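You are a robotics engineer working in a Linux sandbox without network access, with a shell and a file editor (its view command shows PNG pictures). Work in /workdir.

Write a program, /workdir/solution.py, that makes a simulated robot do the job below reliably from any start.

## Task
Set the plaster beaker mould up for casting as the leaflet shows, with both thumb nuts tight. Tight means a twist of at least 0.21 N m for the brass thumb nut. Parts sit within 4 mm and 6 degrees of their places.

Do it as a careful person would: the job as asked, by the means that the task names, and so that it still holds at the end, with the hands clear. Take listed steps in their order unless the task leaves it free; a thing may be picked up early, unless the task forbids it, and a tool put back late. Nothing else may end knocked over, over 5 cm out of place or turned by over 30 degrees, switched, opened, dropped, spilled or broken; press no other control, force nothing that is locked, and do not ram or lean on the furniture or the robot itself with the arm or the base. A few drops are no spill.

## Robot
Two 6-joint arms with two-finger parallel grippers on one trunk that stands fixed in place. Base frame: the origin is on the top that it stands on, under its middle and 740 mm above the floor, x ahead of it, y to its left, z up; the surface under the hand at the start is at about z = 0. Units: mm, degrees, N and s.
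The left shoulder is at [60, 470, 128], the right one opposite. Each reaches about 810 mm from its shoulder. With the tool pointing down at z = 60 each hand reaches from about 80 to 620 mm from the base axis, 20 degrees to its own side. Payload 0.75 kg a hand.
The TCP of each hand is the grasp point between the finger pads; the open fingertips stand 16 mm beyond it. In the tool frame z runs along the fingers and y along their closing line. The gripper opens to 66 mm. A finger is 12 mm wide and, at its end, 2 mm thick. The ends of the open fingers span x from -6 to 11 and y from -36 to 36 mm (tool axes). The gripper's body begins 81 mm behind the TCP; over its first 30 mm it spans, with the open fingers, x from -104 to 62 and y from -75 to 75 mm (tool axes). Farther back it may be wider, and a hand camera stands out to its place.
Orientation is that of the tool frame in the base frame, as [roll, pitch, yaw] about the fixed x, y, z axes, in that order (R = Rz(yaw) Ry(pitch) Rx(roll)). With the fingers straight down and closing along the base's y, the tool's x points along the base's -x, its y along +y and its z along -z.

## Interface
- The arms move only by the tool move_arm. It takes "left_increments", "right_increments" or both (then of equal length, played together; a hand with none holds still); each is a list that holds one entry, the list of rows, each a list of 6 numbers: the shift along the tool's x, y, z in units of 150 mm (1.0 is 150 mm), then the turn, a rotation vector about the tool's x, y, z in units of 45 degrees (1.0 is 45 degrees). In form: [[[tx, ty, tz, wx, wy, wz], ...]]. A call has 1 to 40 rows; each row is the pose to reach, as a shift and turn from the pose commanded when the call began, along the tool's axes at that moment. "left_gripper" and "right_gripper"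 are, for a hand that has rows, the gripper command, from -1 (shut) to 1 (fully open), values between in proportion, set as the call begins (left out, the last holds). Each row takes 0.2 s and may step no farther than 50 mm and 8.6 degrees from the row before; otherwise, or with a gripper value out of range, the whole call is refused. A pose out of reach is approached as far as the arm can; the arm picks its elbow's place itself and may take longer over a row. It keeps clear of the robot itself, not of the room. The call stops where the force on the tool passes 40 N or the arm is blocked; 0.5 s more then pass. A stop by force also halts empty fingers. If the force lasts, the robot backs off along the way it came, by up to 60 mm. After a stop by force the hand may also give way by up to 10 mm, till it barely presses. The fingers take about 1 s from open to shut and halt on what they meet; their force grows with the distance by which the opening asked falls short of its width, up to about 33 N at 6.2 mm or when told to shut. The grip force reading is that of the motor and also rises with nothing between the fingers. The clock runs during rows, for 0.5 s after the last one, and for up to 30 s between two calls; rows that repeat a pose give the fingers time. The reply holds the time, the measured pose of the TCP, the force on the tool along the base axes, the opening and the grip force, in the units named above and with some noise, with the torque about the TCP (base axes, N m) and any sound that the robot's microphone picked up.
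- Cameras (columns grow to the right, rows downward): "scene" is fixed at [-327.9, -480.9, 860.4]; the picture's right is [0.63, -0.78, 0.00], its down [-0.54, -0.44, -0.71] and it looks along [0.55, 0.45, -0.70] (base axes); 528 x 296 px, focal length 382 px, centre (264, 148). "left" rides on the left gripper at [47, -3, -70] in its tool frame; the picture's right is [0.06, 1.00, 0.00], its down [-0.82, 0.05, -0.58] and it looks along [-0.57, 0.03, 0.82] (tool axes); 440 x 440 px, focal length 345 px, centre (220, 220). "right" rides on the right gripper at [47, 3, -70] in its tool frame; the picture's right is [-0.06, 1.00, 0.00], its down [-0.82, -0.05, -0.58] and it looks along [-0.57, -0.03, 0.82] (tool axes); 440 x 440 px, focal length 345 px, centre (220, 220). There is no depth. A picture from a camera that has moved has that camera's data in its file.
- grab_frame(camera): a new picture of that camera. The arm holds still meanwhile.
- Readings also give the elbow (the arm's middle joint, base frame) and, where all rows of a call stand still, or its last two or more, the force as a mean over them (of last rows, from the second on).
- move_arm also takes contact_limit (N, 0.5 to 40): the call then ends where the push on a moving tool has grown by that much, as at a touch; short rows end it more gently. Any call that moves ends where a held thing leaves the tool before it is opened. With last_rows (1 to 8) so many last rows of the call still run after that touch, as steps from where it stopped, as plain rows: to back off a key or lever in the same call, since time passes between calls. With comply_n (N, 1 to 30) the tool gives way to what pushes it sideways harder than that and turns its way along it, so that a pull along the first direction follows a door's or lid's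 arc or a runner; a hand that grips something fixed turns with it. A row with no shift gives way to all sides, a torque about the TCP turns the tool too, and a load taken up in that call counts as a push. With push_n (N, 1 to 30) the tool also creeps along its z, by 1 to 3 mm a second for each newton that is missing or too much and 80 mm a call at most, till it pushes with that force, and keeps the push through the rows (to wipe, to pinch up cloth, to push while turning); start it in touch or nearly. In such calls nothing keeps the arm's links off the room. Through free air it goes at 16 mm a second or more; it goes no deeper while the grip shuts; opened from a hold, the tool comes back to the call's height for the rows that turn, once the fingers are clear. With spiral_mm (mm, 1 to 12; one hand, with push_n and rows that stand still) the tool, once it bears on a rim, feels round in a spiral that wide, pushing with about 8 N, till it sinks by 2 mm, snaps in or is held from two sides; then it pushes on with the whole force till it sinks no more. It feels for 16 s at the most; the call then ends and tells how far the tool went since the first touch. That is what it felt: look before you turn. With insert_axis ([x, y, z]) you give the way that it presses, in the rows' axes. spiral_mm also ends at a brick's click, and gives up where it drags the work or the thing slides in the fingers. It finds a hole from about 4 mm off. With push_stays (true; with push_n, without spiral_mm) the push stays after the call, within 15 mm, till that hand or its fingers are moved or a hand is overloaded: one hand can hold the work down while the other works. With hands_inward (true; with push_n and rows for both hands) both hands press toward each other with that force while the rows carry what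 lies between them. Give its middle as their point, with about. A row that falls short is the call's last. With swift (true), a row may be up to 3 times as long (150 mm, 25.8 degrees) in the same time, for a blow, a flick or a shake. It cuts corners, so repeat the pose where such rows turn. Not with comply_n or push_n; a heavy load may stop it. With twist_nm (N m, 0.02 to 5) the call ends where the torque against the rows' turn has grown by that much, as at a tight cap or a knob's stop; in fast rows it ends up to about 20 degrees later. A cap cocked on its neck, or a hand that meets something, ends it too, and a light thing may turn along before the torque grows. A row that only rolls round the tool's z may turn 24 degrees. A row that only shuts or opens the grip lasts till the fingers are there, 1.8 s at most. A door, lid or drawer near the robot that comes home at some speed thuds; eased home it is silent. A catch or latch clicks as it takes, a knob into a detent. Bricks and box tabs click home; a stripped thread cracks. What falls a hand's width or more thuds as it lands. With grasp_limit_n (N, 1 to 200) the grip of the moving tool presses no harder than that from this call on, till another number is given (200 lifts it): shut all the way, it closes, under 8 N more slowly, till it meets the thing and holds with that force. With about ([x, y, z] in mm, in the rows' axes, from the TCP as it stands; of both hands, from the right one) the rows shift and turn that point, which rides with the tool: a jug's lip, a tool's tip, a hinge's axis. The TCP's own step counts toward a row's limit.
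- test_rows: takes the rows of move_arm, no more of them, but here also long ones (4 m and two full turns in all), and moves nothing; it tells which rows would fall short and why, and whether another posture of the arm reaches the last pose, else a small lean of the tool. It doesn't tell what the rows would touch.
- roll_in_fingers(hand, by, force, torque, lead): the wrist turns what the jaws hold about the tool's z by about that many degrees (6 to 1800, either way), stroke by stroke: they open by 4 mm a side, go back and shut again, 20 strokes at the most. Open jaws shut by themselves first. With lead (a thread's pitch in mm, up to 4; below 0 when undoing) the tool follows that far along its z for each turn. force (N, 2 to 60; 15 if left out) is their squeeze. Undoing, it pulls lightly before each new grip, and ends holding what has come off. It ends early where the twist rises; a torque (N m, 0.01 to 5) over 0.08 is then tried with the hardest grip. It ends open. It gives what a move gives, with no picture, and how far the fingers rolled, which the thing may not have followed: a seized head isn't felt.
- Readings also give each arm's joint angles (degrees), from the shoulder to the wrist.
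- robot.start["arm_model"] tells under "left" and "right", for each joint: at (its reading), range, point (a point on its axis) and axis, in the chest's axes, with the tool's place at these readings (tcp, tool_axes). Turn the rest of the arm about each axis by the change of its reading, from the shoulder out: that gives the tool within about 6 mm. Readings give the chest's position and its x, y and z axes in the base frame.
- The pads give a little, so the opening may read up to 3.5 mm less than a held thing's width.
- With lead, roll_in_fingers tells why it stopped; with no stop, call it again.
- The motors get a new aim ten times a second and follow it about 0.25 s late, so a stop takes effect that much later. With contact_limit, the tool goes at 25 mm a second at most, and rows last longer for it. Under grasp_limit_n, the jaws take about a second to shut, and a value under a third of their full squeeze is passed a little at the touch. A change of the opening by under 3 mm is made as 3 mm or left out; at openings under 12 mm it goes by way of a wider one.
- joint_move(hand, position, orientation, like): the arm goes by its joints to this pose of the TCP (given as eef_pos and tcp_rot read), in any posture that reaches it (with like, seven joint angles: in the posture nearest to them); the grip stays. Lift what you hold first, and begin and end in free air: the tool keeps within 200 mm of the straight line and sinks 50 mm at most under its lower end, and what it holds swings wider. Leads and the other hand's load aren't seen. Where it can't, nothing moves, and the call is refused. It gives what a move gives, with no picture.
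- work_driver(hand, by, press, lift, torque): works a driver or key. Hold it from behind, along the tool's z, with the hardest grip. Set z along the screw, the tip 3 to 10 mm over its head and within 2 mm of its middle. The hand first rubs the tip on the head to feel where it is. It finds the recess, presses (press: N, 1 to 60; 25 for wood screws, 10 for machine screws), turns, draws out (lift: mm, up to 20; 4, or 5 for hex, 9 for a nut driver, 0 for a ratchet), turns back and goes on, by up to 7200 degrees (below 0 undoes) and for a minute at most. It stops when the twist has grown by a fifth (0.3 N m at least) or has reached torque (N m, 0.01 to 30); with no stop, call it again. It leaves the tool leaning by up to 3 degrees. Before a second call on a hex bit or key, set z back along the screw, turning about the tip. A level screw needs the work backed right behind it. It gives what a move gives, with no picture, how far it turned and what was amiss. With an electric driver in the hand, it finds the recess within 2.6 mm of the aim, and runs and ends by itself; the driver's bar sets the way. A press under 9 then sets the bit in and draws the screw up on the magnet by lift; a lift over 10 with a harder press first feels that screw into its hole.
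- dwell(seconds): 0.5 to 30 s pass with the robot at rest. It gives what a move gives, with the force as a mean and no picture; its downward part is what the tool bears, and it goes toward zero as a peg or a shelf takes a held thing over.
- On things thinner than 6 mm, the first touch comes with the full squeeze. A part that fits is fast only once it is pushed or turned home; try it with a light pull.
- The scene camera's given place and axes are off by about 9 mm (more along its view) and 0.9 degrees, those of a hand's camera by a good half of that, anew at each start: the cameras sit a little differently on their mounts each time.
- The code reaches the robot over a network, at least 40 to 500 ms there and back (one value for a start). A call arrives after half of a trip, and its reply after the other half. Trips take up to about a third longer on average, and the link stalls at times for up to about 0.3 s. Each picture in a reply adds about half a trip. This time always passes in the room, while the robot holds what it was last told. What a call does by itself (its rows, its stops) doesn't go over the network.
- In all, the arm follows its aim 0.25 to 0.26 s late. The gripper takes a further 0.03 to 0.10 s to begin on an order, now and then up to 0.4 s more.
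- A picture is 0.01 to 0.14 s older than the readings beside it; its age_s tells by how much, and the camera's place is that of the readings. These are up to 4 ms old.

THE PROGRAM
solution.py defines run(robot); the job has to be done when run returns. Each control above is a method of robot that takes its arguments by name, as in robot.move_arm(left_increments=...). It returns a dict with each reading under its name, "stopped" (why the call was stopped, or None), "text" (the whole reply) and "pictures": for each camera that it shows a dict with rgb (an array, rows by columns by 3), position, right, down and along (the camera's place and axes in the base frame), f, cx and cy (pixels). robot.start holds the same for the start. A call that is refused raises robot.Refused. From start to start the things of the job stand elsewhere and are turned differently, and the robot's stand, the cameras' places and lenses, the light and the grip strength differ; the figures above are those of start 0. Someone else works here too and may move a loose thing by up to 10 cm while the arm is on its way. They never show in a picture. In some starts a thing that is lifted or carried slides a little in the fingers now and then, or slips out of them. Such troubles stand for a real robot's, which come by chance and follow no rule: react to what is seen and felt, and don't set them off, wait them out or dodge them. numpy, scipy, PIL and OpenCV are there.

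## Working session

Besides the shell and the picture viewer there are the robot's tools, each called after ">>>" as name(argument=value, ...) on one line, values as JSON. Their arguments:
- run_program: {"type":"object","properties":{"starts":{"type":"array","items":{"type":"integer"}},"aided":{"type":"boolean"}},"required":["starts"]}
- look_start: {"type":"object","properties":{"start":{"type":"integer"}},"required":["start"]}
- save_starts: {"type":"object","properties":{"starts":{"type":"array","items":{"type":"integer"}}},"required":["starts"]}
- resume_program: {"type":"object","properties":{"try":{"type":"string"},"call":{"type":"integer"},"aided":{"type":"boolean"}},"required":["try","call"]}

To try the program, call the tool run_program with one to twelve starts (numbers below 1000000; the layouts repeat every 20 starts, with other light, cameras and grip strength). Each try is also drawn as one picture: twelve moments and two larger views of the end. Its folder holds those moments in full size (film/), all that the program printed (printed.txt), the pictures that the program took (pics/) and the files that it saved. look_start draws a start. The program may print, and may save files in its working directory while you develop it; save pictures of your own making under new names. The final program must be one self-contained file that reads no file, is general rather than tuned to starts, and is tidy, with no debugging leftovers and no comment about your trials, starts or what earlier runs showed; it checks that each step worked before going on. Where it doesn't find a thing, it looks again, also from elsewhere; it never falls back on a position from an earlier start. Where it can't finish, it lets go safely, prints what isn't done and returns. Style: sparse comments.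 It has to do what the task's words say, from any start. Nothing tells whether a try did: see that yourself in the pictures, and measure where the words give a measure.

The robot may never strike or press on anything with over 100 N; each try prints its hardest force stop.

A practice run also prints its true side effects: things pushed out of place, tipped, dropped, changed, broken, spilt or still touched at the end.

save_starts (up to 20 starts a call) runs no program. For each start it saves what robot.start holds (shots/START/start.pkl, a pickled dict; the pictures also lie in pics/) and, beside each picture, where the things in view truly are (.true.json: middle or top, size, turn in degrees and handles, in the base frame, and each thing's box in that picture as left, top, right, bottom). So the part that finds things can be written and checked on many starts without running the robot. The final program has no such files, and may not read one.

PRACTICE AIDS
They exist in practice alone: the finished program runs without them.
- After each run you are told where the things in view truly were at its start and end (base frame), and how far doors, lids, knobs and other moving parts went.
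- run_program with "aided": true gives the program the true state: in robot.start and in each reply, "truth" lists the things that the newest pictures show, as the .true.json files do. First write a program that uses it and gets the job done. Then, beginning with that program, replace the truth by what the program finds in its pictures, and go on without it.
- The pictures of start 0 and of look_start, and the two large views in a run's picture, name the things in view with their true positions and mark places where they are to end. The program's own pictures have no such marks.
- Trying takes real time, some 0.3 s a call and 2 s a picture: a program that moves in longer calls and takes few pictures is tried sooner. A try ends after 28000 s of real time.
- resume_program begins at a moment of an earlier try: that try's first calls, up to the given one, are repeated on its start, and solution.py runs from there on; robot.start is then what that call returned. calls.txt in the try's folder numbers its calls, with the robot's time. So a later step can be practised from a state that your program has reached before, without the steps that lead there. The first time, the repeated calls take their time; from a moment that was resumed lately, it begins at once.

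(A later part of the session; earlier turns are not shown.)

```bash
cd /workdir; cat src/d_arm.py src/e_hand.py src/f_bench.py
```

```text
# ---------------------------------------------------------------- arms

class Arm:
    """One arm's geometry. Joints are waist, shoulder, elbow, forearm roll, wrist and tool roll."""

    # Joint offsets, camera mount, sag of shoulder and elbow, the arm's own mount.
    ERROR_SPREAD = [1, 0.6, 0.6, 3, 2.5, 2.5, 4, 4, 6, 0.5, 0.5, 0.5, 0.3, 0.3, 4, 4, 3, 0.3, 0.3, 0.1]
    LOWEST = np.array([-150, -70, 26, -80, 15, -164])
    HIGHEST = np.array([150, 63, 160, 80, 118, 164])

    def __init__(self, side, start):
        self.side = side
        model = start["arm_model"][side]
        _, shoulder, _, elbow, _, wrist, _ = np.array(model["point"], float)
        self.shoulder = shoulder + start["chest position"]
        self.upper, self.fore, self.hand = norm(elbow - shoulder), norm(wrist - elbow), norm(model["tcp"] - wrist)
        self.crook = np.degrees(np.arccos(unit(elbow - shoulder)[2])) - model["at"][1]
        self.errors = np.zeros(len(self.ERROR_SPREAD))
        self.read(start)
        self.given_mount = inv(self.forward(self.joints)) @ camera_pose(start["pictures"][side])
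        self.balance = np.ones(3, np.float32)

    def read(self, reply):
        side = self.side
        turn = Rotation.from_euler("xyz", reply[side + "_tcp_rot"], degrees=True).as_rotvec(degrees=True)
        self.joints = self.inverse(pose(reply[side + "_eef_pos"], turn))
        self.angles = [float(a) for a in reply[side + "_joint angles"]]
        self.width = float(reply[side + "_width"])
        self.force = np.array(reply[side + "_wrist_force"], float)
        self.torque = np.array(reply[side + "_torque"], float)

    def links(self, q):
        q = np.moveaxis(np.asarray(q, float), -1, 0)
        waist = spin(2, q[0])
        elbow = self.shoulder + (waist @ spin(1, q[1] + self.crook))[..., :3, 2] * self.upper
        T = waist @ spin(1, q[1] + q[2])
        wrist = elbow + T[..., :3, 2] * self.fore
        T = T @ spin(2, q[3]) @ spin(1, q[4]) @ spin(2, q[5])
        T[..., :3, 3] = wrist + T[..., :3, 2] * self.hand
        return elbow, wrist, T

    def forward(self, q):
        return self.links(q)[2]

    def inverse(self, T):
        w = T[..., :3, 3] - self.hand * T[..., :3, 2] - self.shoulder
        span = norm(w, axis=-1)
        waist = np.degrees(np.arctan2(w[..., 1], w[..., 0]))
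        slant = np.arccos(w[..., 2] / span)
        upper, fore = (np.degrees(slant + s * np.arccos(np.clip((a * a + span ** 2 - b * b) / (2 * a * span), -1, 1)))
                       for s, a, b in ((-1, self.upper, self.fore), (1, self.fore, self.upper)))
        M = np.swapaxes(spin(2, waist) @ spin(1, fore), -1, -2) @ T
        hand = np.degrees([np.arctan2(M[..., 1, 2], M[..., 0, 2]), np.arccos(np.clip(M[..., 2, 2], -1, 1)),
                           np.arctan2(M[..., 2, 1], -M[..., 2, 0])])
        return np.stack([waist, upper - self.crook, fore - upper + self.crook, *hand], -1)

    def misreading(self, q, errors):
        upper, fore = np.sin(np.radians(q[..., 1] + self.crook)), np.sin(np.radians(q[..., 1] + q[..., 2]))
        return errors[..., :6] + (errors[..., 12] * (upper + 0.7 * fore - 1))[..., None] * np.eye(6)[1] \
            + (errors[..., 13] * (fore - 1))[..., None] * np.eye(6)[2]

    def mount(self, errors=None):
        return self.given_mount @ nudge((self.errors if errors is None else errors)[..., 6:12])

    def stand(self, errors):
        return pose(self.shoulder) @ nudge(errors[..., 14:]) @ pose(-self.shoulder)

    def tool(self, q=None, errors=None):
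        """Where the tool truly is at the joint readings q."""
        q, errors = self.joints if q is None else q, self.errors if errors is None else errors
        return self.stand(errors) @ self.forward(q + self.misreading(q, errors))

    def camera(self, q, errors=None):
        return self.tool(q, errors) @ self.mount(errors)

    def solve(self, T):
        """The joint readings at which the tool truly is at T."""
        q = self.inverse(inv(self.stand(self.errors)) @ T)
        return q - self.misreading(q, self.errors)

    def reaches(self, q, spare=0):
        return ((q >= self.LOWEST + spare * np.array([1, 1, 4, 1, 1, 1])) & (q <= self.HIGHEST - spare)).all(-1)

    def limited(self, q):
        return np.clip(q, self.LOWEST, self.HIGHEST)

    def strain(self, q):
        """Grows as the joints near their ends."""
        return (np.maximum(0, 2 - np.minimum(q - self.LOWEST, self.HIGHEST - q) / 10) ** 2).sum(-1)

    def bearing(self, place):
        way = place - self.shoulder
        return spin(2, np.degrees(np.arctan2(way[..., 1], way[..., 0])))

    def leaning(self, T):
        """The joints for the poses T, each leant as little as the arm's reach asks."""
        leans = np.array(sorted(range(-30, 52, 3), key=abs)).reshape(-1, *[1] * (T.ndim - 2))
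        pivot = pose(point(T, (0, 0, 20))) @ self.bearing(T[..., :3, 3])
        q = self.solve(pivot @ spin(1, -leans) @ inv(pivot) @ T)
        excess = abs(q - self.limited(q)).sum(-1)
        costs = 0.3 * abs(leans) + excess + 100 * (excess > 0)
        return self.limited(np.take_along_axis(q, costs.argmin(0)[None, ..., None], 0)[0])


class Stopped(Trouble):
    """A move ended before its end."""


def blend(A, B, shares):
    return A @ nudge(np.asarray(shares)[:, None] * between(A, B))


def eased(steps):
    t = np.arange(1, steps + 1) / steps
    return t * t * (3 - 2 * t) * 0.8 + 0.2 * t


class Hand(Arm):
    """Moves one arm. Its joints sag, and stick until the command leads them by a certain angle."""

    def __init__(self, robot, side):
        super().__init__(side, robot.start)
        self.robot, self.other, self.held = robot, None, None
        self.aim, self.aim_known = self.forward(self.joints), False
        self.learnt = np.zeros((2, 6))

    def lead(self, q, way):
        """How far the command has to lie from the joints q to move them that way."""
        load = np.sin(np.radians(q[..., 1:2] + self.crook)) * np.eye(6)[1]
        sag, stick = (0, 0.76, 0.3, 0, 0.05, 0) + 1.2 * load, (0.18, 0.8, 0.35, 0.1, 0.2, 0.2) + 0.5 * load
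        if self.held:
            fore = np.sin(np.radians(q[..., 1:2] + q[..., 2:3]))
            sag = sag + self.held.kind.weight * (0.06 * load + fore * (0, 0.06, 0.02, 0, 0, 0))
        return self.learnt[0] - sag + way * (stick + self.learnt[1])

    def call(self, control, **arguments):
        try:
            reply = getattr(self.robot, control)(**arguments)
        except self.robot.Refused as refusal:
            raise Trouble(f"a move was refused: {refusal}") from refusal
        self.read(reply)
        self.other.read(reply)
        return reply

    def take_aim(self):
        """Makes the commanded pose known, in free air."""
        T = self.forward(self.joints + self.lead(self.joints, 0))
        self.call("joint_move", hand=self.side, position=T[:3, 3].tolist(), like=self.angles,
                  orientation=Rotation.from_matrix(T[:3, :3]).as_euler("xyz", degrees=True).tolist())
        self.aim, self.aim_known = T, True

    def play(self, aims, opening=None, **options):
        if opening is not None:
            options[self.side + "_gripper"] = float(np.clip(opening / WIDEST * 2 - 1, -1, 1))
        rows = []
        for A, B in zip([self.aim, *aims], aims):
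            change = between(A, B)
            steps = int(max(norm(change[:3]) / 48, norm(change[3:]) / 8.3)) + 1
            rows += list(blend(A, B, np.arange(1, steps + 1) / steps))
        while rows:
            changes = between(self.aim, np.array(rows[:40]))
            count = np.argmax(np.r_[norm(changes[:, 3:], axis=1) > 168, True])
            options[self.side + "_increments"] = [(changes[:count] / np.repeat([150, 45], 3)).tolist()]
            reply = self.call("move_arm", **options)
            self.aim, rows = rows[count - 1], rows[count:]
            if reply["stopped"] or "out of reach" in reply["text"]:
                for hand in (self, self.other):
                    hand.aim, hand.aim_known = hand.forward(hand.joints), False
                raise Stopped(reply["stopped"] or "out of reach")

    def follow(self, path, **options):
        """Goes through a list of joint readings."""
        path = np.vstack([self.joints, path])
        if not self.reaches(path[-1], -2) or self.reaches(self.joints) and not self.reaches(path, -3).all():
            raise Trouble(f"a place is out of the {self.side} arm's reach")
        ways = np.sign(np.diff(path, axis=0))
        ways = np.vstack([ways[0], ways])
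        before = self.inverse(self.aim)
        commands = np.where(np.ptp(path, axis=0) > 0.03, path + self.lead(path, ways), before)
        slack = abs(commands[0] - before).max() > 0.8
        rest = norm(np.ptp(path, axis=0)) > 3
        self.play(self.forward([*commands[0 if slack else 1:], *[commands[-1]] * int(rest)]), **options)
        moved = abs(path[-1] - path[max(0, len(path) - 3)]) > 0.03
        surprise = np.clip(path[-1] - self.joints, -0.5, 0.5) * moved
        self.learnt[0] = self.learnt[0] * (0.7 if rest else 1) + 0.3 * surprise
        self.learnt[1] = np.clip(self.learnt[1] + 0.08 * surprise * ways[-1], -0.1, 0.5)

    def swing(self, *legs, pace=40, **options):
        """Goes along legs of joint readings, slowing down at the end of each."""
        path = [self.joints]
        for leg in filter(len, legs):
            corners = np.vstack([path[-1], leg])
            T = self.forward(np.linspace(corners[:-1], corners[1:], 9))
            change = between(T[:-1], T[1:])
            way = np.r_[0, np.maximum(norm(change[..., :3], axis=2), 5 * norm(change[..., 3:], axis=2)).sum(0).cumsum()]
            if way[-1] > 0.5:
                stops = way[-1] * eased(int(1.3 * way[-1] / pace) + 2)
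                path += list(np.transpose([np.interp(stops, way, joint) for joint in corners.T]))
        self.follow(path[1:] or path, **options)

    def slide(self, T, pace=15, **options):
        """Goes along a straight line to the true pose T."""
        change = between(self.tool(), T)
        steps = int(1.3 * max(norm(change[:3]), 2 * norm(change[3:])) / pace) + 1
        self.follow(self.solve(blend(self.tool(), T, eased(steps))), **options)

    def steer(self, miss):
        """The shift of the command that takes a small miss out. The waist's slack has to be crossed for it."""
        frame = spin(2, self.joints[0])[:3, :3]
        out, aside, _ = miss @ frame
        way = np.sign(aside) * (abs(aside) > 0.3)
        slack = np.radians(self.joints[0] + 0.15 * way - self.inverse(self.aim)[0])
        slack *= norm((self.aim[:3, 3] - self.shoulder)[:2])
        return frame @ (0.7 * out, way * max(way * (aside + slack), 0.7 * abs(aside)), 0)

    def wiggle(self, size, down):
        """Sinks while the wrist circles and twists, so that a part that bears on a rim finds its way in."""
        a = np.linspace(0, 4 * np.pi, 17)[1:]
        turns = np.c_[np.zeros((16, 3)), np.cos(a), np.sin(a), 1.6 * np.sin(1.5 * a)]
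        turns *= np.degrees(size / self.hand) * np.minimum(1, 2 * np.sin(a / 4))[:, None]
        self.play(self.forward(self.inverse(raised(self.aim, -down * a / a[-1])) + turns))

    def lower(self, target, tip, entry, home, until, wiggles=(1.8, 3, 4.5), push=1.5, stride=2.5):
        """Steps down through the poses target(height), to the height until or till it bears with that push.

        Above the height entry, the tool's point tip is kept on its way. Held up above the height home, it wiggles.
        """
        heights, free, wiggles = [np.inf, np.inf], [self.force[2]], list(wiggles)
        for _ in range(70):
            height = (point(self.tool(), tip) - point(target(0), tip))[2]
            heights.append(height)
            bears = self.force[2] - np.median(free) > push + (0 if heights[-3] - height < 0.6 * stride else 8.5)
            if height < until + 0.5 or bears and (height < home or not wiggles):
                return
            if bears:
                self.wiggle(wiggles.pop(0), 1)
                continue
            moving = heights[-2] - height > 0.4 * stride
            free += [self.force[2]] * int(moving)
            down = 2 * stride if home + 6 < height < entry - 6 else np.clip(height - until, 1.5, stride)
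            miss = np.clip(point(target(height - down), tip) - point(self.tool(), tip), -2, 2)
            self.play([pose(self.steer(miss) * (moving and height > entry - 1) - down * UP) @ self.aim])

    def relax(self):
        self.play([self.forward(self.joints + self.lead(self.joints, 0))])

    def grip(self, opening, **options):
        self.play([self.aim] * 4, opening, **options)
        for _ in range(4):
            before = self.width
            if abs(before - opening) > 3:
                self.call("dwell", seconds=0.5)
            if abs(self.width - before) < 1:
                return

    def look(self):
        view = View(self, self.robot.grab_frame(camera=self.side)["pictures"][self.side])
        self.joints = view.joints
        return view

    def posture(self, bearing, radius, height, lean):
        """Joints for a pose around the shoulder; the bearing counts toward the other arm."""
        turn = spin(2, -np.sign(self.shoulder[1]) * bearing)
        return self.inverse(pose(self.shoulder * FLAT) @ turn @ pose((radius, 0, height)) @ spin(1, -lean) @ DOWN)


# ---------------------------------------------------------------- finding things

CELL, CUBE = 5.0, 6.0
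AREA_LOW, AREA_CELLS, CUBES = np.array([-20.0, -620.0]), (130, 250), (108, 208, 36)


def plan_view(views, colour, height):
    """Over a grid at that height, how far the views agree on the colour."""
    total, count = np.zeros((2, *AREA_CELLS[::-1]), np.float32)
    grid = np.array([[CELL, 0, AREA_LOW[0]], [0, CELL, AREA_LOW[1]], [0, 0, height], [0, 0, 1]])
    cells = np.indices(total.shape)
    for view in views:
        lens = np.array([[view.focal, 0, view.centre[0], 0], [0, view.focal, view.centre[1], 0], [0, 0, 1, 0]])
        H = lens @ inv(view.camera) @ grid
        shown, alike = (cv2.warpPerspective(np.float32(image), H, AREA_CELLS, flags=cv2.WARP_INVERSE_MAP)
                        for image in (view.free, view.colour(colour)))
        shown *= H[2, 0] * cells[1] + H[2, 1] * cells[0] + H[2, 2] > 20
        total, count = total + shown * alike, count + shown
    return (total + 0.1) / (count + 0.4)


def candidates(shape, views, rest, turns, most, others=(), least=0.3):
    """The poses, as turns and shifts of the pose rest, at which the shape's colour shows best."""
    poses = spin(2, np.asarray(turns, float)) @ rest
    spots = np.rint(apply(poses, np.vstack([shape.inner, shape.around])) / (CELL, CELL, 8)).astype(int)
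    signs = [1] * len(shape.inner) + [-0.5] * len(shape.around)
    rim = abs(spots[..., :2]).max()
    vacant = np.ones(AREA_CELLS[::-1], np.float32)
    for other in others:
        behind = [(-12, 210 * s, 0) for s in SIDES] + [(300, 210 * s, 0) for s in SIDES]
        outline = (apply(other.pose, behind if other.shape is LEAFLET else other.shape.inner)[:, :2] - AREA_LOW) / CELL
        cv2.fillConvexPoly(vacant, cv2.convexHull(np.int32(outline.round())), 0)
    layers = {z: np.pad(vacant * plan_view(views, shape.colour, 8 * z), rim, constant_values=0.25)
              for z in np.unique(spots[..., 2])}
    score = np.array([sum(sign * layers[z][rim + y:, rim + x:][:AREA_CELLS[1], :AREA_CELLS[0]]
                          for sign, (x, y, z) in zip(signs, spot)) for spot in spots]) / len(shape.inner)
    found = []
    while len(found) < most and score.max() > least:
        k, y, x = np.unravel_index(score.argmax(), score.shape)
        found.append((score[k, y, x], pose((*(AREA_LOW + CELL * np.array([x, y])), 0)) @ poses[k]))
        score[np.arange(k - 4, k + 5) % len(poses), max(y - 4, 0):y + 5, max(x - 4, 0):x + 5] = 0
    return found


def best_views(shape, views, T, screens, most=3):
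    def worth(view):
        near = norm(view.camera[:3, 3] - T[:3, 3])
        shown = view.free[view.index(view.pixels(apply(inv(view.camera) @ T, shape.inner)))].mean()
        return shown > 0.2 and shown * len(Fit(shape, [view], T, np.ones(6), screens).samples(2000)[0]) / near

    ranked = sorted(((worth(view), k) for k, view in enumerate(views)), reverse=True)[:most]
    return [views[k] for value, k in ranked if value > 0.3 * ranked[0][0]]


def hull(shape, views, others):
    """Over a grid of cubes, how far the views agree on the shape's colour where no other thing accounts for it."""
    cubes = np.float32(np.moveaxis(np.indices(CUBES), 0, -1) * CUBE + (*AREA_LOW, CUBE / 2))
    total, count = np.zeros((2, *CUBES), np.float32)
    for view in views:
        back, alike = np.float32(inv(view.camera)), view.colour(shape.colour)
        for other in others:
            p, covered = apply(back @ other.pose, other.shape.outer), np.zeros(alike.shape, np.uint8)
            if (p[:, 2] > 30).sum() > 2:
                cv2.fillConvexPoly(covered, cv2.convexHull(np.int32(view.pixels(p[p[:, 2] > 30]))), 1)
            if other.shape is LEAFLET or (alike * covered).sum() > 0.3 * covered.sum():
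                alike[covered > 0] = np.minimum(alike[covered > 0], 0.45)
        p = cubes @ back[:3, :3].T + back[:3, 3]
        at = view.index(view.pixels(p))
        shown = view.free[at] & (p[..., 2] > 30)
        total, count = total + shown * alike[at], count + shown
    score = total / (count + 0.7)
    for other in others:
        score[score > 0.2] *= other.shape.distance(apply(inv(other.pose), cubes[score > 0.2])) > -1
    return cubes, score


def tumbled(shape, views, others, most):
    """The poses, any way up and at any height, at which the shape's colour shows best."""
    random = np.random.default_rng(0)
    cubes, score = hull(shape, views, others)
    padded, inner = np.pad(score, 1), shape.inner - shape.middle

    def merit(T):
        at = np.clip(np.rint((apply(T, inner) - cubes[0, 0, 0]) / CUBE), -1, CUBES).astype(int) + 1
        return padded[at[..., 0], at[..., 1], at[..., 2]].mean(-1)

    odds = np.float64(score.ravel()) ** 8 + 1e-12
    T = pose(cubes.reshape(-1, 3)[random.choice(len(odds), 6000, p=odds / odds.sum())],
             Rotation.from_quat(random.normal(size=(6000, 4))).as_rotvec(degrees=True))
    T = T @ pose(-random.choice(inner, len(T)))
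    T = T[np.argsort(-merit(T))[:300]]
    for size in np.geomspace(1, 0.15, 14):
        spread = size * np.repeat([shape.size / 20, 16], 3) * (np.arange(12) > 0)[:, None]
        tries = T[:, None] @ nudge(random.normal(size=(len(T), 12, 6)) * spread)
        T = tries[np.arange(len(T)), merit(tries).argmax(1)]
    merits, T, found = merit(T), T @ pose(-shape.middle), []
    least = max(0.3, 0.75 * merits.max())
    while len(found) < most and merits.max() > least:
        found.append(T[merits.argmax()])
        merits[shape.distance(apply(inv(found[-1]) @ T, shape.outer)).max(1) < 2 + shape.size / 25] = 0
    return found


def possible(shape, T, others):
    """Whether a shape at that pose rests on the bench or on another thing, and is in none of them."""
    inner, outer = apply(T, shape.inner), apply(T, shape.creases[:, :3])
    borne = outer[:, 2].min() < BOARD_TOP + 16
    for other in others:
        if (other.shape.distance(apply(inv(other.pose), inner)) < 0).mean() > 0.3:
            return False
        borne |= other.shape is not LEAFLET and other.shape.distance(apply(inv(other.pose), outer)).min() < 10
    return borne


def search(shape, views, others, turns, any_way=False):
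    """The fits of a shape that lies somewhere in the views, apart from the other things, the best first."""
    found = candidates(shape, views, pose(BOARD_TOP * UP), turns, 6, others)
    guesses = [(T, seed) for score, T in found if score > 0.7 * found[0][0] for seed in range(2)]
    if any_way:
        for rest in pose(turn=[(90, 0, 0), (180, 0, 0), (-90, 0, 0), (0, 90, 0), (0, -90, 0)])[:5 if len(turns) > 1 else 2]:
            rest = raised(rest, BOARD_TOP - apply(rest, shape.outer)[:, 2].min())
            guesses += [(T, 0) for _, T in candidates(shape, views, rest, range(0, 360, 6), 3, others, 0.2)]
        guesses += [(T, 0) for T in tumbled(shape, views, others, 20)]
    doubt, fits = [5, 5, 4, 20, 20, 1] if shape is NUT else [5, 5, 4, 6, 6, 5], []
    for T, seed in guesses:
        chosen = best_views(shape, views, T, others)
        if chosen:
            fits.append(Fit(shape, chosen, T, doubt, others).explore(seed=seed).adjust())
    if any_way:
        for fit in sorted(fits, key=lambda fit: -fit.quality)[:6]:
            fits.append(Fit(shape, [view for view, _, _ in fit.views], fit.pose, doubt, others).explore().adjust())
    fits = [fit for fit in fits if fit.count > shape.size and possible(shape, fit.pose, others)]
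    return sorted(fits, key=lambda fit: -fit.quality)


class Calibration:
    """Both arms' errors and the base's place, kept together in one Kalman filter."""

    VIEW_DOUBT = np.diag([0.4, 0.4, 0.5, 0.12, 0.12, 0.1]) ** 2

    def __init__(self, arms):
        size = len(Arm.ERROR_SPREAD)
        self.slots = {arm.side: slice(size * k, size * k + size) for k, arm in enumerate(arms)}
        self.x = np.zeros(2 * size + 3)
        self.doubt = np.diag(np.square(2 * Arm.ERROR_SPREAD + [20, 20, 6]))
        for arm in arms:
            arm.errors = self.x[self.slots[arm.side]]

    def base(self, x=None):
        x = self.x if x is None else x
        return pose(x[..., -3:-1] @ np.eye(3)[:2] + BOARD_TOP * UP) @ spin(2, x[..., -1])

    def loosen(self, shift, turn):
        self.doubt[-3:, -3:] += np.diag([shift, shift, turn]) ** 2

    @staticmethod
    def slope(model, x):
        T = model(x + 0.01 * np.eye(len(x) + 1, len(x), -1))
        return between(T[0], T[1:]).T / 0.01

    def update(self, model, seen, certainty, noise):
        noise = noise + inv(certainty / 3 + 1e-4 * np.eye(6))
        x = self.x
        for _ in range(4):
            J = self.slope(model, x)
            gain = self.doubt @ J.T @ inv(J @ self.doubt @ J.T + noise)
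            x = self.x + gain @ (between(model(x), seen) + J @ (x - self.x))
        self.x[:] = x
        self.doubt = self.doubt - gain @ J @ self.doubt
        self.doubt = (self.doubt + self.doubt.T) / 2

    def see_fingers(self, views):
        arm, view = views[0].arm, copy(views[0])
        view.rgb, view.free = np.minimum(np.max([v.rgb for v in views], 0), 110), view.frame
        fits = [Fit(Fingers(view.width), [view], arm.tool(view.joints), [6, 6, 6, 0.5, 0.5, 0.5])
                .explore(9, 400, seed).adjust() for seed in range(4)]
        fit = max(fits, key=lambda f: f.support)
        if fit.support < 0.6:
            raise Trouble(f"the {arm.side} camera doesn't show its fingers")
        self.update(lambda x: inv(arm.mount(x[..., self.slots[arm.side]])), inv(view.camera) @ fit.pose,
                    fit.certainty, np.diag([0.1, 0.1, 0.1, 0.3, 0.3, 0.3]) ** 2)
        arm.balance = GROUND / np.median(np.vstack([v.rgb[v.free] for v in views]), 0)
        return fit

    def see_base(self, view, screens=()):
        def model(x):
            return inv(view.arm.camera(view.joints, x[..., self.slots[view.arm.side]])) @ self.base(x)

        def best_fit():
            J = self.slope(model, self.x)
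            doubt = 2 * (J @ self.doubt @ J.T + self.VIEW_DOUBT)
            rounds, tries, seeds = (10, 400, 4) if np.trace(doubt) > 30 else (4, 150, 1)
            return max((Fit(BASE, [view], self.base(), doubt, screens).explore(rounds, tries, seed).adjust()
                        for seed in range(seeds)), key=lambda fit: fit.support)

        fit, before = best_fit(), self.doubt.copy()
        if fit.count > 150 and (fit.support < 0.6 or fit.x @ inv(fit.doubt) @ fit.x > 9):
            self.loosen(8, 4)
            moved = best_fit()
            fit, self.doubt = (moved, self.doubt) if moved.support > max(0.6, fit.support - 0.02) else (fit, before)
        if fit.support < 0.5 or fit.count < 60:
            return None
        self.update(model, inv(view.camera) @ fit.pose, fit.certainty, self.VIEW_DOUBT)
        return fit
```

```bash
cd /workdir; cat src/g_plan.py
```

```text
# ---------------------------------------------------------------- parts

HOVER, APPROACH, RELAY_COST = 10, 34, 12
FROM_BELOW, FROM_BESIDE = pose(), spin(0, 90)


class Pinch:
    """One way to grip a part. A place is the part's point at the fingers' point pad, and the tool's heading there."""

    def __init__(self, places, width, opening, lean=36, pad=(2.7, 0, 11), facing=DOWN):
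        self.width, self.opening = width, opening
        options = list(product(places, (0, 180), range(-lean, lean + 1, 6)))
        self.grips = np.array([pose(at) @ spin(2, turn) @ facing @ spin(2, roll) @ spin(1, lean) @ inv(pose(pad))
                               for (*at, turn), roll, lean in options])
        self.costs = np.array([abs(lean / 14) ** 2.7 + (point(spin(2, -turn), at)[0] / 15) ** 2
                               for (*at, turn), _, lean in options])


class Kind:
    """How a part is handled. The first pinch seats it, the others are for righting it.

    Entry is the height above its seat from which its neighbours guide it, drop that at which it is let go.
    Rests are the spans of tilt at which it may be laid down.
    """

    def __init__(self, shape, symmetry, pinches, entry, rests, drop=0, weight=0.5, squeeze=200):
        self.shape, self.pinches, self.rests = shape, pinches, rests
        self.entry, self.drop, self.weight, self.squeeze = entry, drop, weight, squeeze
        self.twins = spin(2, np.arange(symmetry) * 360 / symmetry)
        self.turns = np.arange(0, 360 / symmetry, 5) if symmetry <= 2 else np.zeros(1)


KINDS = {
    "foot block": Kind(FOOT, 2, [Pinch([(0, 0, 27, turn) for turn in range(0, 180, 10)], 49, 66)],
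                       8, [(0, 20)], weight=3.0),
    "half": Kind(HALF, 1, [Pinch([(0, 32.2, 69, 0)], 14, 34, 48, (2.4, 0, 3)),
                           Pinch([(38 * s, 5, 36, 180) for s in SIDES], 29, 46, 48,
                                 facing=FROM_BESIDE @ spin(2, 90))]
                 + [Pinch([(44 * s, 22, 34, 0)], 44, 60, 48, facing=spin(1, -90 * s)) for s in SIDES],
                 13, [(0, 14), (80, 100)], weight=2.8),
    "hoop": Kind(HOOP, 2, [Pinch([(x, 43, 15, 0) for x in (-20, 0, 20)] + [(53, y, 15, 90) for y in (-24, 0, 24)], 6, 22),
                           Pinch([(0, 42, 9, 0), (52, 0, 9, -90)], 18, 36, facing=FROM_BESIDE)],
                 37, [(0, 58)], drop=19.5),
    "collar": Kind(COLLAR, 24, [Pinch([(0, 24.2, 28, 0)], 21, 37, 48, (2.5, 0, 6)),
                                Pinch([(0, 0, 3, 0)], 48, 64, 54, (2.7, 0, 13), FROM_BELOW),
                                Pinch([(0, 31, 21, 0)], 22, 38, facing=FROM_BESIDE)],
                   10, [(0, 58), (80, 103)], weight=1.4),
    "bar": Kind(BAR, 2, [Pinch([(x, 0, 7.5, 0) for x in range(0, 46, 15)], 44, 60),
                         Pinch([(0, 17, 6, 0)], 12, 30, facing=FROM_BESIDE)], 36.5, [(0, 58)]),
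    "nut": Kind(NUT, 24, [Pinch([(0, 0, 11.5, 0)], 29, 44, 60, (0, 0, 9)),
                          Pinch([(0, 0, 9, 0)], 29, 44, 54, (2.7, 0, 12), FROM_BELOW),
                          Pinch([(0, 0, 11.5, 0)], 29, 44, 12, (0, 0, 9), spin(1, 102)),
                          Pinch([(0, 0, 8.5, 0)], 17, 32, 18, facing=FROM_BESIDE)], 17, [(0, 58), (80, 103)]),
    "funnel": Kind(FUNNEL, 24, [Pinch([(0, 0, 46, 0)], 56, 66, 48), Pinch([(0, 0, 10, 0)], 22, 40, 60, facing=FROM_BELOW)],
                   20, [(0, 7), (66, 110)], squeeze=10),
}


class Part(Thing):
    def __init__(self, name):
        self.name, self.kind, self.lost = name, KINDS[name], True
        self.pinch = self.kind.pinches[0]
        super().__init__(self.kind.shape, pose(-1000 * UP))

    def found(self, where):
        if self.shape in (HOOP, BAR) and tilt(where) > 90:
            where = where @ pose(2 * self.shape.middle) @ spin(0, 180)
        self.put(where)
        self.lost = False

    def nearest_twin(self, goal):
        """Its pose, turned within its symmetry as near to the goal as it comes."""
        turn, period = heading(inv(self.pose) @ goal), 360 / len(self.kind.twins)
        return self.pose @ spin(2, turn if period < 180 else period * round(turn / period))


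# ---------------------------------------------------------------- planning

def gripper_balls(width):
    """Balls that fill the gripper, as rows of centre (tool frame) and radius."""
    balls = []
    for back in (1, 4, 8, 14, 22, 32, 44, 58, 74):
        flare = min(back, 52)
        radius = 1 + 0.17 * flare
        balls += [(x, side * (width / 2 + 0.09 * flare + radius), FINGER_TIP - back, radius + 0.03 * flare)
                  for x in np.linspace(radius - 2.3 - 0.36 * flare, 7.8 + 0.3 * flare - radius, 3) for side in SIDES]
    balls += [(x, y, -87, 21) for x in (-10, 10) for y in range(-60, 61, 20)]
    balls += [(x, 0, -81, 19) for x in (36, 50)]
    balls += [(x, y, z, 22) for x in (-90, -66) for y in (-11, 11) for z in (-99, -122)]
    return np.array(balls + [(0, 0, z, 45) for z in (-125, -160, -200)])


class Room:
    """The things on the bench, and the ways among them."""

    FAR = 40.0

    def __init__(self, hands):
        self.hands, self.level, self.spare = hands, [], 3
        self.fixtures = [Thing(TRUNK, pose())] + [Thing(COLUMN, pose(hand.shoulder * FLAT)) for hand in hands]
        self.things = []

    def besides(self, *things):
        return [thing for thing in self.things if thing not in things and not thing.lost]

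    def gap(self, points, radii, things):
        """The least distance, up to FAR, from each set of balls to the things."""
        radii = np.broadcast_to(radii, points.shape[:-1])
        gaps = np.full(radii.shape, self.FAR)
        for thing in things + self.fixtures:
            p = apply(inv(thing.pose), points)
            near = np.maximum(thing.shape.lo - p, p - thing.shape.hi).max(-1) - radii < gaps
            if near.any():
                gaps[near] = np.minimum(gaps[near], thing.shape.distance(p[near]) - radii[near])
        return gaps.min(-1)

    def tool_gap(self, T, width, things, floor=0):
        balls = gripper_balls(width)
        points = apply(T, balls[:, :3])
        above = points[..., 2] - balls[:, 3]
        above = np.where(balls[:, 2] < -10, above - BOARD_TOP, self.FAR * (above > floor))
        return np.minimum(self.gap(points, balls[:, 3], things), above.min(-1))

    def arm_gap(self, hand, q):
        """The room around the forearm, the gripper and what it holds, at the joints q."""
        things, T = self.besides(hand.held), hand.tool(q)
        gaps = [self.tool_gap(T, hand.width if hand.held else WIDEST, things),
                self.gap(np.linspace(*hand.links(q)[:2], 8, axis=-2), 35, things)]
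        if hand.held:
            gaps.append(self.gap(apply(T @ hand.held.local, hand.held.shape.outer), 3, things))
        return np.min(gaps, 0)

    def detour(self, hand, stations):
        """The stations of a carry, shifted sideways so that the part passes beside other things and not over them."""
        part, way = hand.held, (stations[-1] - stations[0])[:3, 3] * FLAT
        shifts, aside = np.arange(-180, 181, 15), unit(np.cross(UP, way))
        T = pose(np.outer(shifts, aside)) @ stations[:, None]
        outline = apply(T @ part.local, part.shape.outer)
        outline[..., 2] += BOARD_TOP - outline[..., 2].min(-1, keepdims=True)
        beyond = np.maximum(np.min(self.level, 0) - T[..., :2, 3], T[..., :2, 3] - np.max(self.level, 0)).max(-1)
        prices = 1 + 8 * step(self.gap(outline, 0, self.besides(part)), 28, 0) ** 2 + 30 * step(beyond, 30, 150) ** 2 \
            + 30 * ~hand.reaches(hand.solve(T), 1) + 30 * step(self.tool_gap(raised(T, 60), hand.width, []), 35, 15)
        change = abs(shifts[:, None] - shifts)
        strides = np.hypot(norm(way) / len(stations), change) + 1e4 * (change > 30)
        totals, choices = 1e6 * abs(shifts), []
        for price in prices[1:]:
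            costs = totals + strides * price[:, None]
            totals, choices = costs.min(1), [costs.argmin(1)] + choices
        chosen = [len(shifts) // 2]
        for choice in choices:
            chosen.insert(0, choice[chosen[0]])
        smooth = np.r_[0, np.convolve(shifts[chosen], (0.25, 0.5, 0.25), "valid"), 0]
        return pose(np.outer(smooth, aside)) @ stations

    def route(self, hand, q, roundabout=True):
        """A low way to the joints q that has room, as legs of joints: up, across and down."""
        ends = hand.tool(np.array([hand.joints, q]))
        length = norm(ends[0, :2, 3] - ends[1, :2, 3])
        stations = hand.tool(np.linspace(hand.joints, q, int(max(length / 15, abs(q - hand.joints).max() / 8)) + 2))
        roundabout = roundabout and hand.held and length > 80
        stations = self.detour(hand, stations) if roundabout else stations
        hang = apply(hand.held.local, hand.held.shape.outer) @ -stations[:, 2, :3].T if hand.held else 80
        heights = np.arange(max(ends[:, 2, 3].min(), (BOARD_TOP + 22 + np.max(hang)) * (length > 50)), 400, 12)
        grid = hand.leaning(raised(stations[:, None], heights - stations[:, 2, 3:]))
        rolled_over = abs(grid[..., 5] - hand.solve(stations)[:, 5:]) > 90
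        room = np.where(rolled_over, -np.inf, np.minimum(self.arm_gap(hand, grid), 20))
        level = (room - 0.05 * heights).argmax(1)
        level[[0, -1]] = np.maximum(level[[0, -1]], abs(heights - ends[:, 2, 3:]).argmin(1))
        level = np.max([level, np.r_[level[1:], 0], np.r_[0, level[:-1]]], 0)
        level = np.minimum(np.maximum.accumulate(level), np.maximum.accumulate(level[::-1])[::-1])
        level = abs(np.arange(len(heights)) - level[:, None] + 99 * (room < room.max(1, keepdims=True) - 10)).argmin(1)
        if room[np.arange(len(grid)), level].min() < np.clip(min(room[0].max() - 12, room[-1].max() - 3), -20, 3):
            if roundabout:
                return self.route(hand, q, False)
            raise Trouble("there is no free way")
        up, down = (hand.leaning(raised(T, np.arange(10, heights[k] - T[2, 3], 10)))
                    for T, k in zip(ends, level[[0, -1]]))
        T = hand.tool(grid[np.arange(len(grid)), level])
        T[0], T[-1] = T[0] if len(up) else ends[0], T[-1] if len(down) else ends[1]
        across = hand.solve(np.concatenate([blend(A, B, [0, 0.33, 0.67]) for A, B in zip(T, T[1:])] + [T[-1:]]))
        return up, hand.limited(across), [*down[::-1], q] if len(down) else []

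    def effort(self, hand, part, T, opening, rise=30, floor=BOARD_TOP, spare=None):
        """What it costs to hold the part with the tool at the poses T; infinite where it can't be done."""
        spare = self.spare if spare is None else spare
        q, high = hand.solve(T), hand.solve(raised(T, rise))
        able = hand.reaches(q, spare) & hand.reaches(high, spare) & hand.reaches(hand.solve(backed(T, APPROACH))) \
            & (T[..., 2, 2] < -0.4)
        costs = np.full(able.shape, np.inf)
        if able.any():
            T = T[able]
            ways = np.array([T, raised(T, 15), raised(T, 35), *raised(backed(T, APPROACH), [[0], [30], [60], [95]])])
            gaps = self.tool_gap(ways, opening, self.besides(part), floor)
            gap = np.minimum(gaps[0] + 1.5, gaps[1:].min(0)) + 3 - spare
            costs[able] = np.where(gap > 1, 30 / np.maximum(gap, 1), np.inf) + hand.strain(high[able]) \
                + (tilt(T @ DOWN) / 25) ** 2 + (5 * T[:, 2, 1]) ** 2
        return costs

    def taking(self, hand, part, where, pinch):
        """The effort of taking the part at that pose, by twin and grip."""
        floor = min(apply(where, part.shape.outer)[:, 2].min(), BOARD_TOP)
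        return self.effort(hand, part, where @ part.kind.twins[:, None] @ pinch.grips, pinch.opening, floor=floor)

    def seating(self, hand, part, goal, grips, spare=None):
        """The effort of seating the part, by twin and grip."""
        kind = part.kind
        T = raised(goal, kind.drop) @ kind.twins[:, None] @ grips
        return self.effort(hand, part, T, kind.pinches[0].opening, kind.entry + HOVER - kind.drop, spare=spare)

    def places(self, part, hands, count):
        """The roomiest places on the level board in easy reach of the hands, some way apart."""
        low, high = np.min(self.level, 0), np.max(self.level, 0)
        grid = np.array(list(product(*map(np.arange, low - 90, high + 30, (15, 15)), [30])))
        inset = np.minimum(grid[:, :2] - low, high - grid[:, :2]).min(1)
        reach = norm(grid[:, None, :2] - [hand.shoulder[:2] for hand in hands], axis=2)
        merit = self.gap(grid[:, None], (part.shape.hi - part.shape.lo)[1] / 2 + 15, self.besides(part)) \
            + 3 * np.clip(inset, -10, 20) - abs(reach - 400).max(1) / 5 - np.maximum(0, reach.max(1) - 580)
        places = []
        for _ in range(count):
            places.append(grid[merit.argmax()] * FLAT + BOARD_TOP * UP)
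            merit[norm(grid - grid[merit.argmax()], axis=1) < 35] = -np.inf
        return np.array(places)

    def spots(self, part, places, turns):
        """The free poses of the part at the places, turned as given, with what their lack of room costs."""
        outline = apply(turns, part.shape.outer)
        poses = (pose(places[:, None] - np.c_[outline.mean(1)[:, :2], outline[..., 2].min(1)]) @ turns).reshape(-1, 4, 4)
        gaps = self.gap(apply(poses, np.vstack([part.shape.outer, part.shape.middle])), 0, self.besides(part))
        middles = point(poses, part.shape.middle)[:, :2]
        inset = np.minimum(middles - np.min(self.level, 0), np.max(self.level, 0) - middles).min(1)
        return poses[gaps > 12], 60 / gaps[gaps > 12] + 1.5 * RELAY_COST * step(inset[gaps > 12], 20, -10)

    def laying(self, hand, part, places, grip, opening, steepest=180):
        """The cost and the pose of laying the part down in that grip, as nearly upright as can be."""
        sways = (-36, 0, 36) if abs(grip[2, 1]) > 0.7 else (0,)
        sway, lean = np.array(list(product(sways, range(-60, 61, 3)))).T
        turns = DOWN @ spin(0, sway) @ spin(1, lean) @ inv(grip)
        fitting = np.any([(lo <= tilt(turns)) & (tilt(turns) <= min(hi, steepest)) for lo, hi in part.kind.rests], 0)
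        order = np.argsort((tilt(turns) / 2 + (lean / 25) ** 2)[fitting])
        for turn in turns[fitting][order][:12:2]:
            spots, costs = self.spots(part, places, spin(2, np.arange(0, 360, 30)) @ turn)
            costs = costs + self.effort(hand, part, spots @ grip, opening) + tilt(turn) / 2
            if np.isfinite(costs).any():
                return costs.min(), spots[costs.argmin()]
        return np.inf, None

    def plan(self, part, goal):
        """The hand, the pinch and the grip to take the part with, and a spot to lay it on at first if need be."""
        kind, pinch = part.kind, part.kind.pinches[0]
        takes = [self.taking(hand, part, part.pose, pinch) + pinch.costs for hand in self.hands]
        seats = [self.seating(hand, part, goal, pinch.grips).min(0) for hand in self.hands]
        plans = [(take + seat, hand, pinch, None) for hand, take, seat in zip(self.hands, takes, seats)]

        def best():
            return min(plans, key=lambda plan: plan[0].min())

        if best()[0].min() > np.min(takes) + np.min(seats + pinch.costs) + RELAY_COST:
            needed = [hand for hand, take, seat in zip(self.hands, takes, seats)
                      if take.min() <= np.min(takes) or (seat + pinch.costs).min() <= np.min(seats + pinch.costs)]
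            for spot, cramp in zip(*self.spots(part, self.places(part, needed, 16), spin(2, kind.turns[::6]))):
                there = [self.taking(hand, part, spot, pinch).min(0) for hand in self.hands]
                rest = min(np.min(np.add(there, seats) + pinch.costs),
                           np.min(np.min(there + pinch.costs, 1) + np.min(seats + pinch.costs, 1)) + RELAY_COST)
                rest += RELAY_COST + cramp
                plans += [(take + put + rest, hand, pinch, spot) for hand, take, put in zip(self.hands, takes, there)]
        if best()[0].min() > 5 * RELAY_COST:
            for hand, pinch in product(self.hands, kind.pinches):
                take = self.taking(hand, part, part.pose, pinch) + pinch.costs
                places, steepest = self.places(part, [hand], 6), max(tilt(part.pose) - 30, 4)
                for k in np.argsort(take.min(0))[:24]:
                    if take[:, k].min() + 2 * RELAY_COST < best()[0].min():
                        cost, spot = self.laying(hand, part, places, pinch.grips[k], pinch.opening, steepest)
                        only = np.where(np.arange(len(pinch.grips)) == k, cost + 2 * RELAY_COST, np.inf)
                        plans.append((take + only, hand, pinch, spot))
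        costs, hand, pinch, spot = best()
        if np.isinf(costs.min()):
            raise Trouble(f"no grip takes the {part.name} to its place")
        twin, grip = np.unravel_index(costs.argmin(), costs.shape)
        return hand, pinch, kind.twins[twin] @ pinch.grips[grip], spot

    def plan_strokes(self, nut):
        """The hand, the grip at a stroke's start and the stroke's angle for turning a nut clockwise."""
        twins, pinch, plans = nut.kind.twins, nut.kind.pinches[0], []
        T = nut.pose @ twins[:, None] @ pinch.grips
        for hand, steps in product(self.hands, (12, 8, 6)):
            costs, roll = self.effort(hand, nut, T, pinch.opening, 20, spare=2) + pinch.costs, hand.solve(T)[..., 5]
            costs = np.mean([np.roll(costs, k, 0) for k in range(steps + 1)], 0) + 60 / steps
            costs[np.roll(roll, steps, 0) < roll] = np.inf
            twin, grip = np.unravel_index(costs.argmin(), costs.shape)
            plans.append((costs.min(), hand, twins[twin] @ pinch.grips[grip], steps * 360 / len(twins)))
        cost, *plan = min(plans, key=lambda plan: plan[0])
        if np.isinf(cost):
            raise Trouble("no hand can turn the nut")
        return plan
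```

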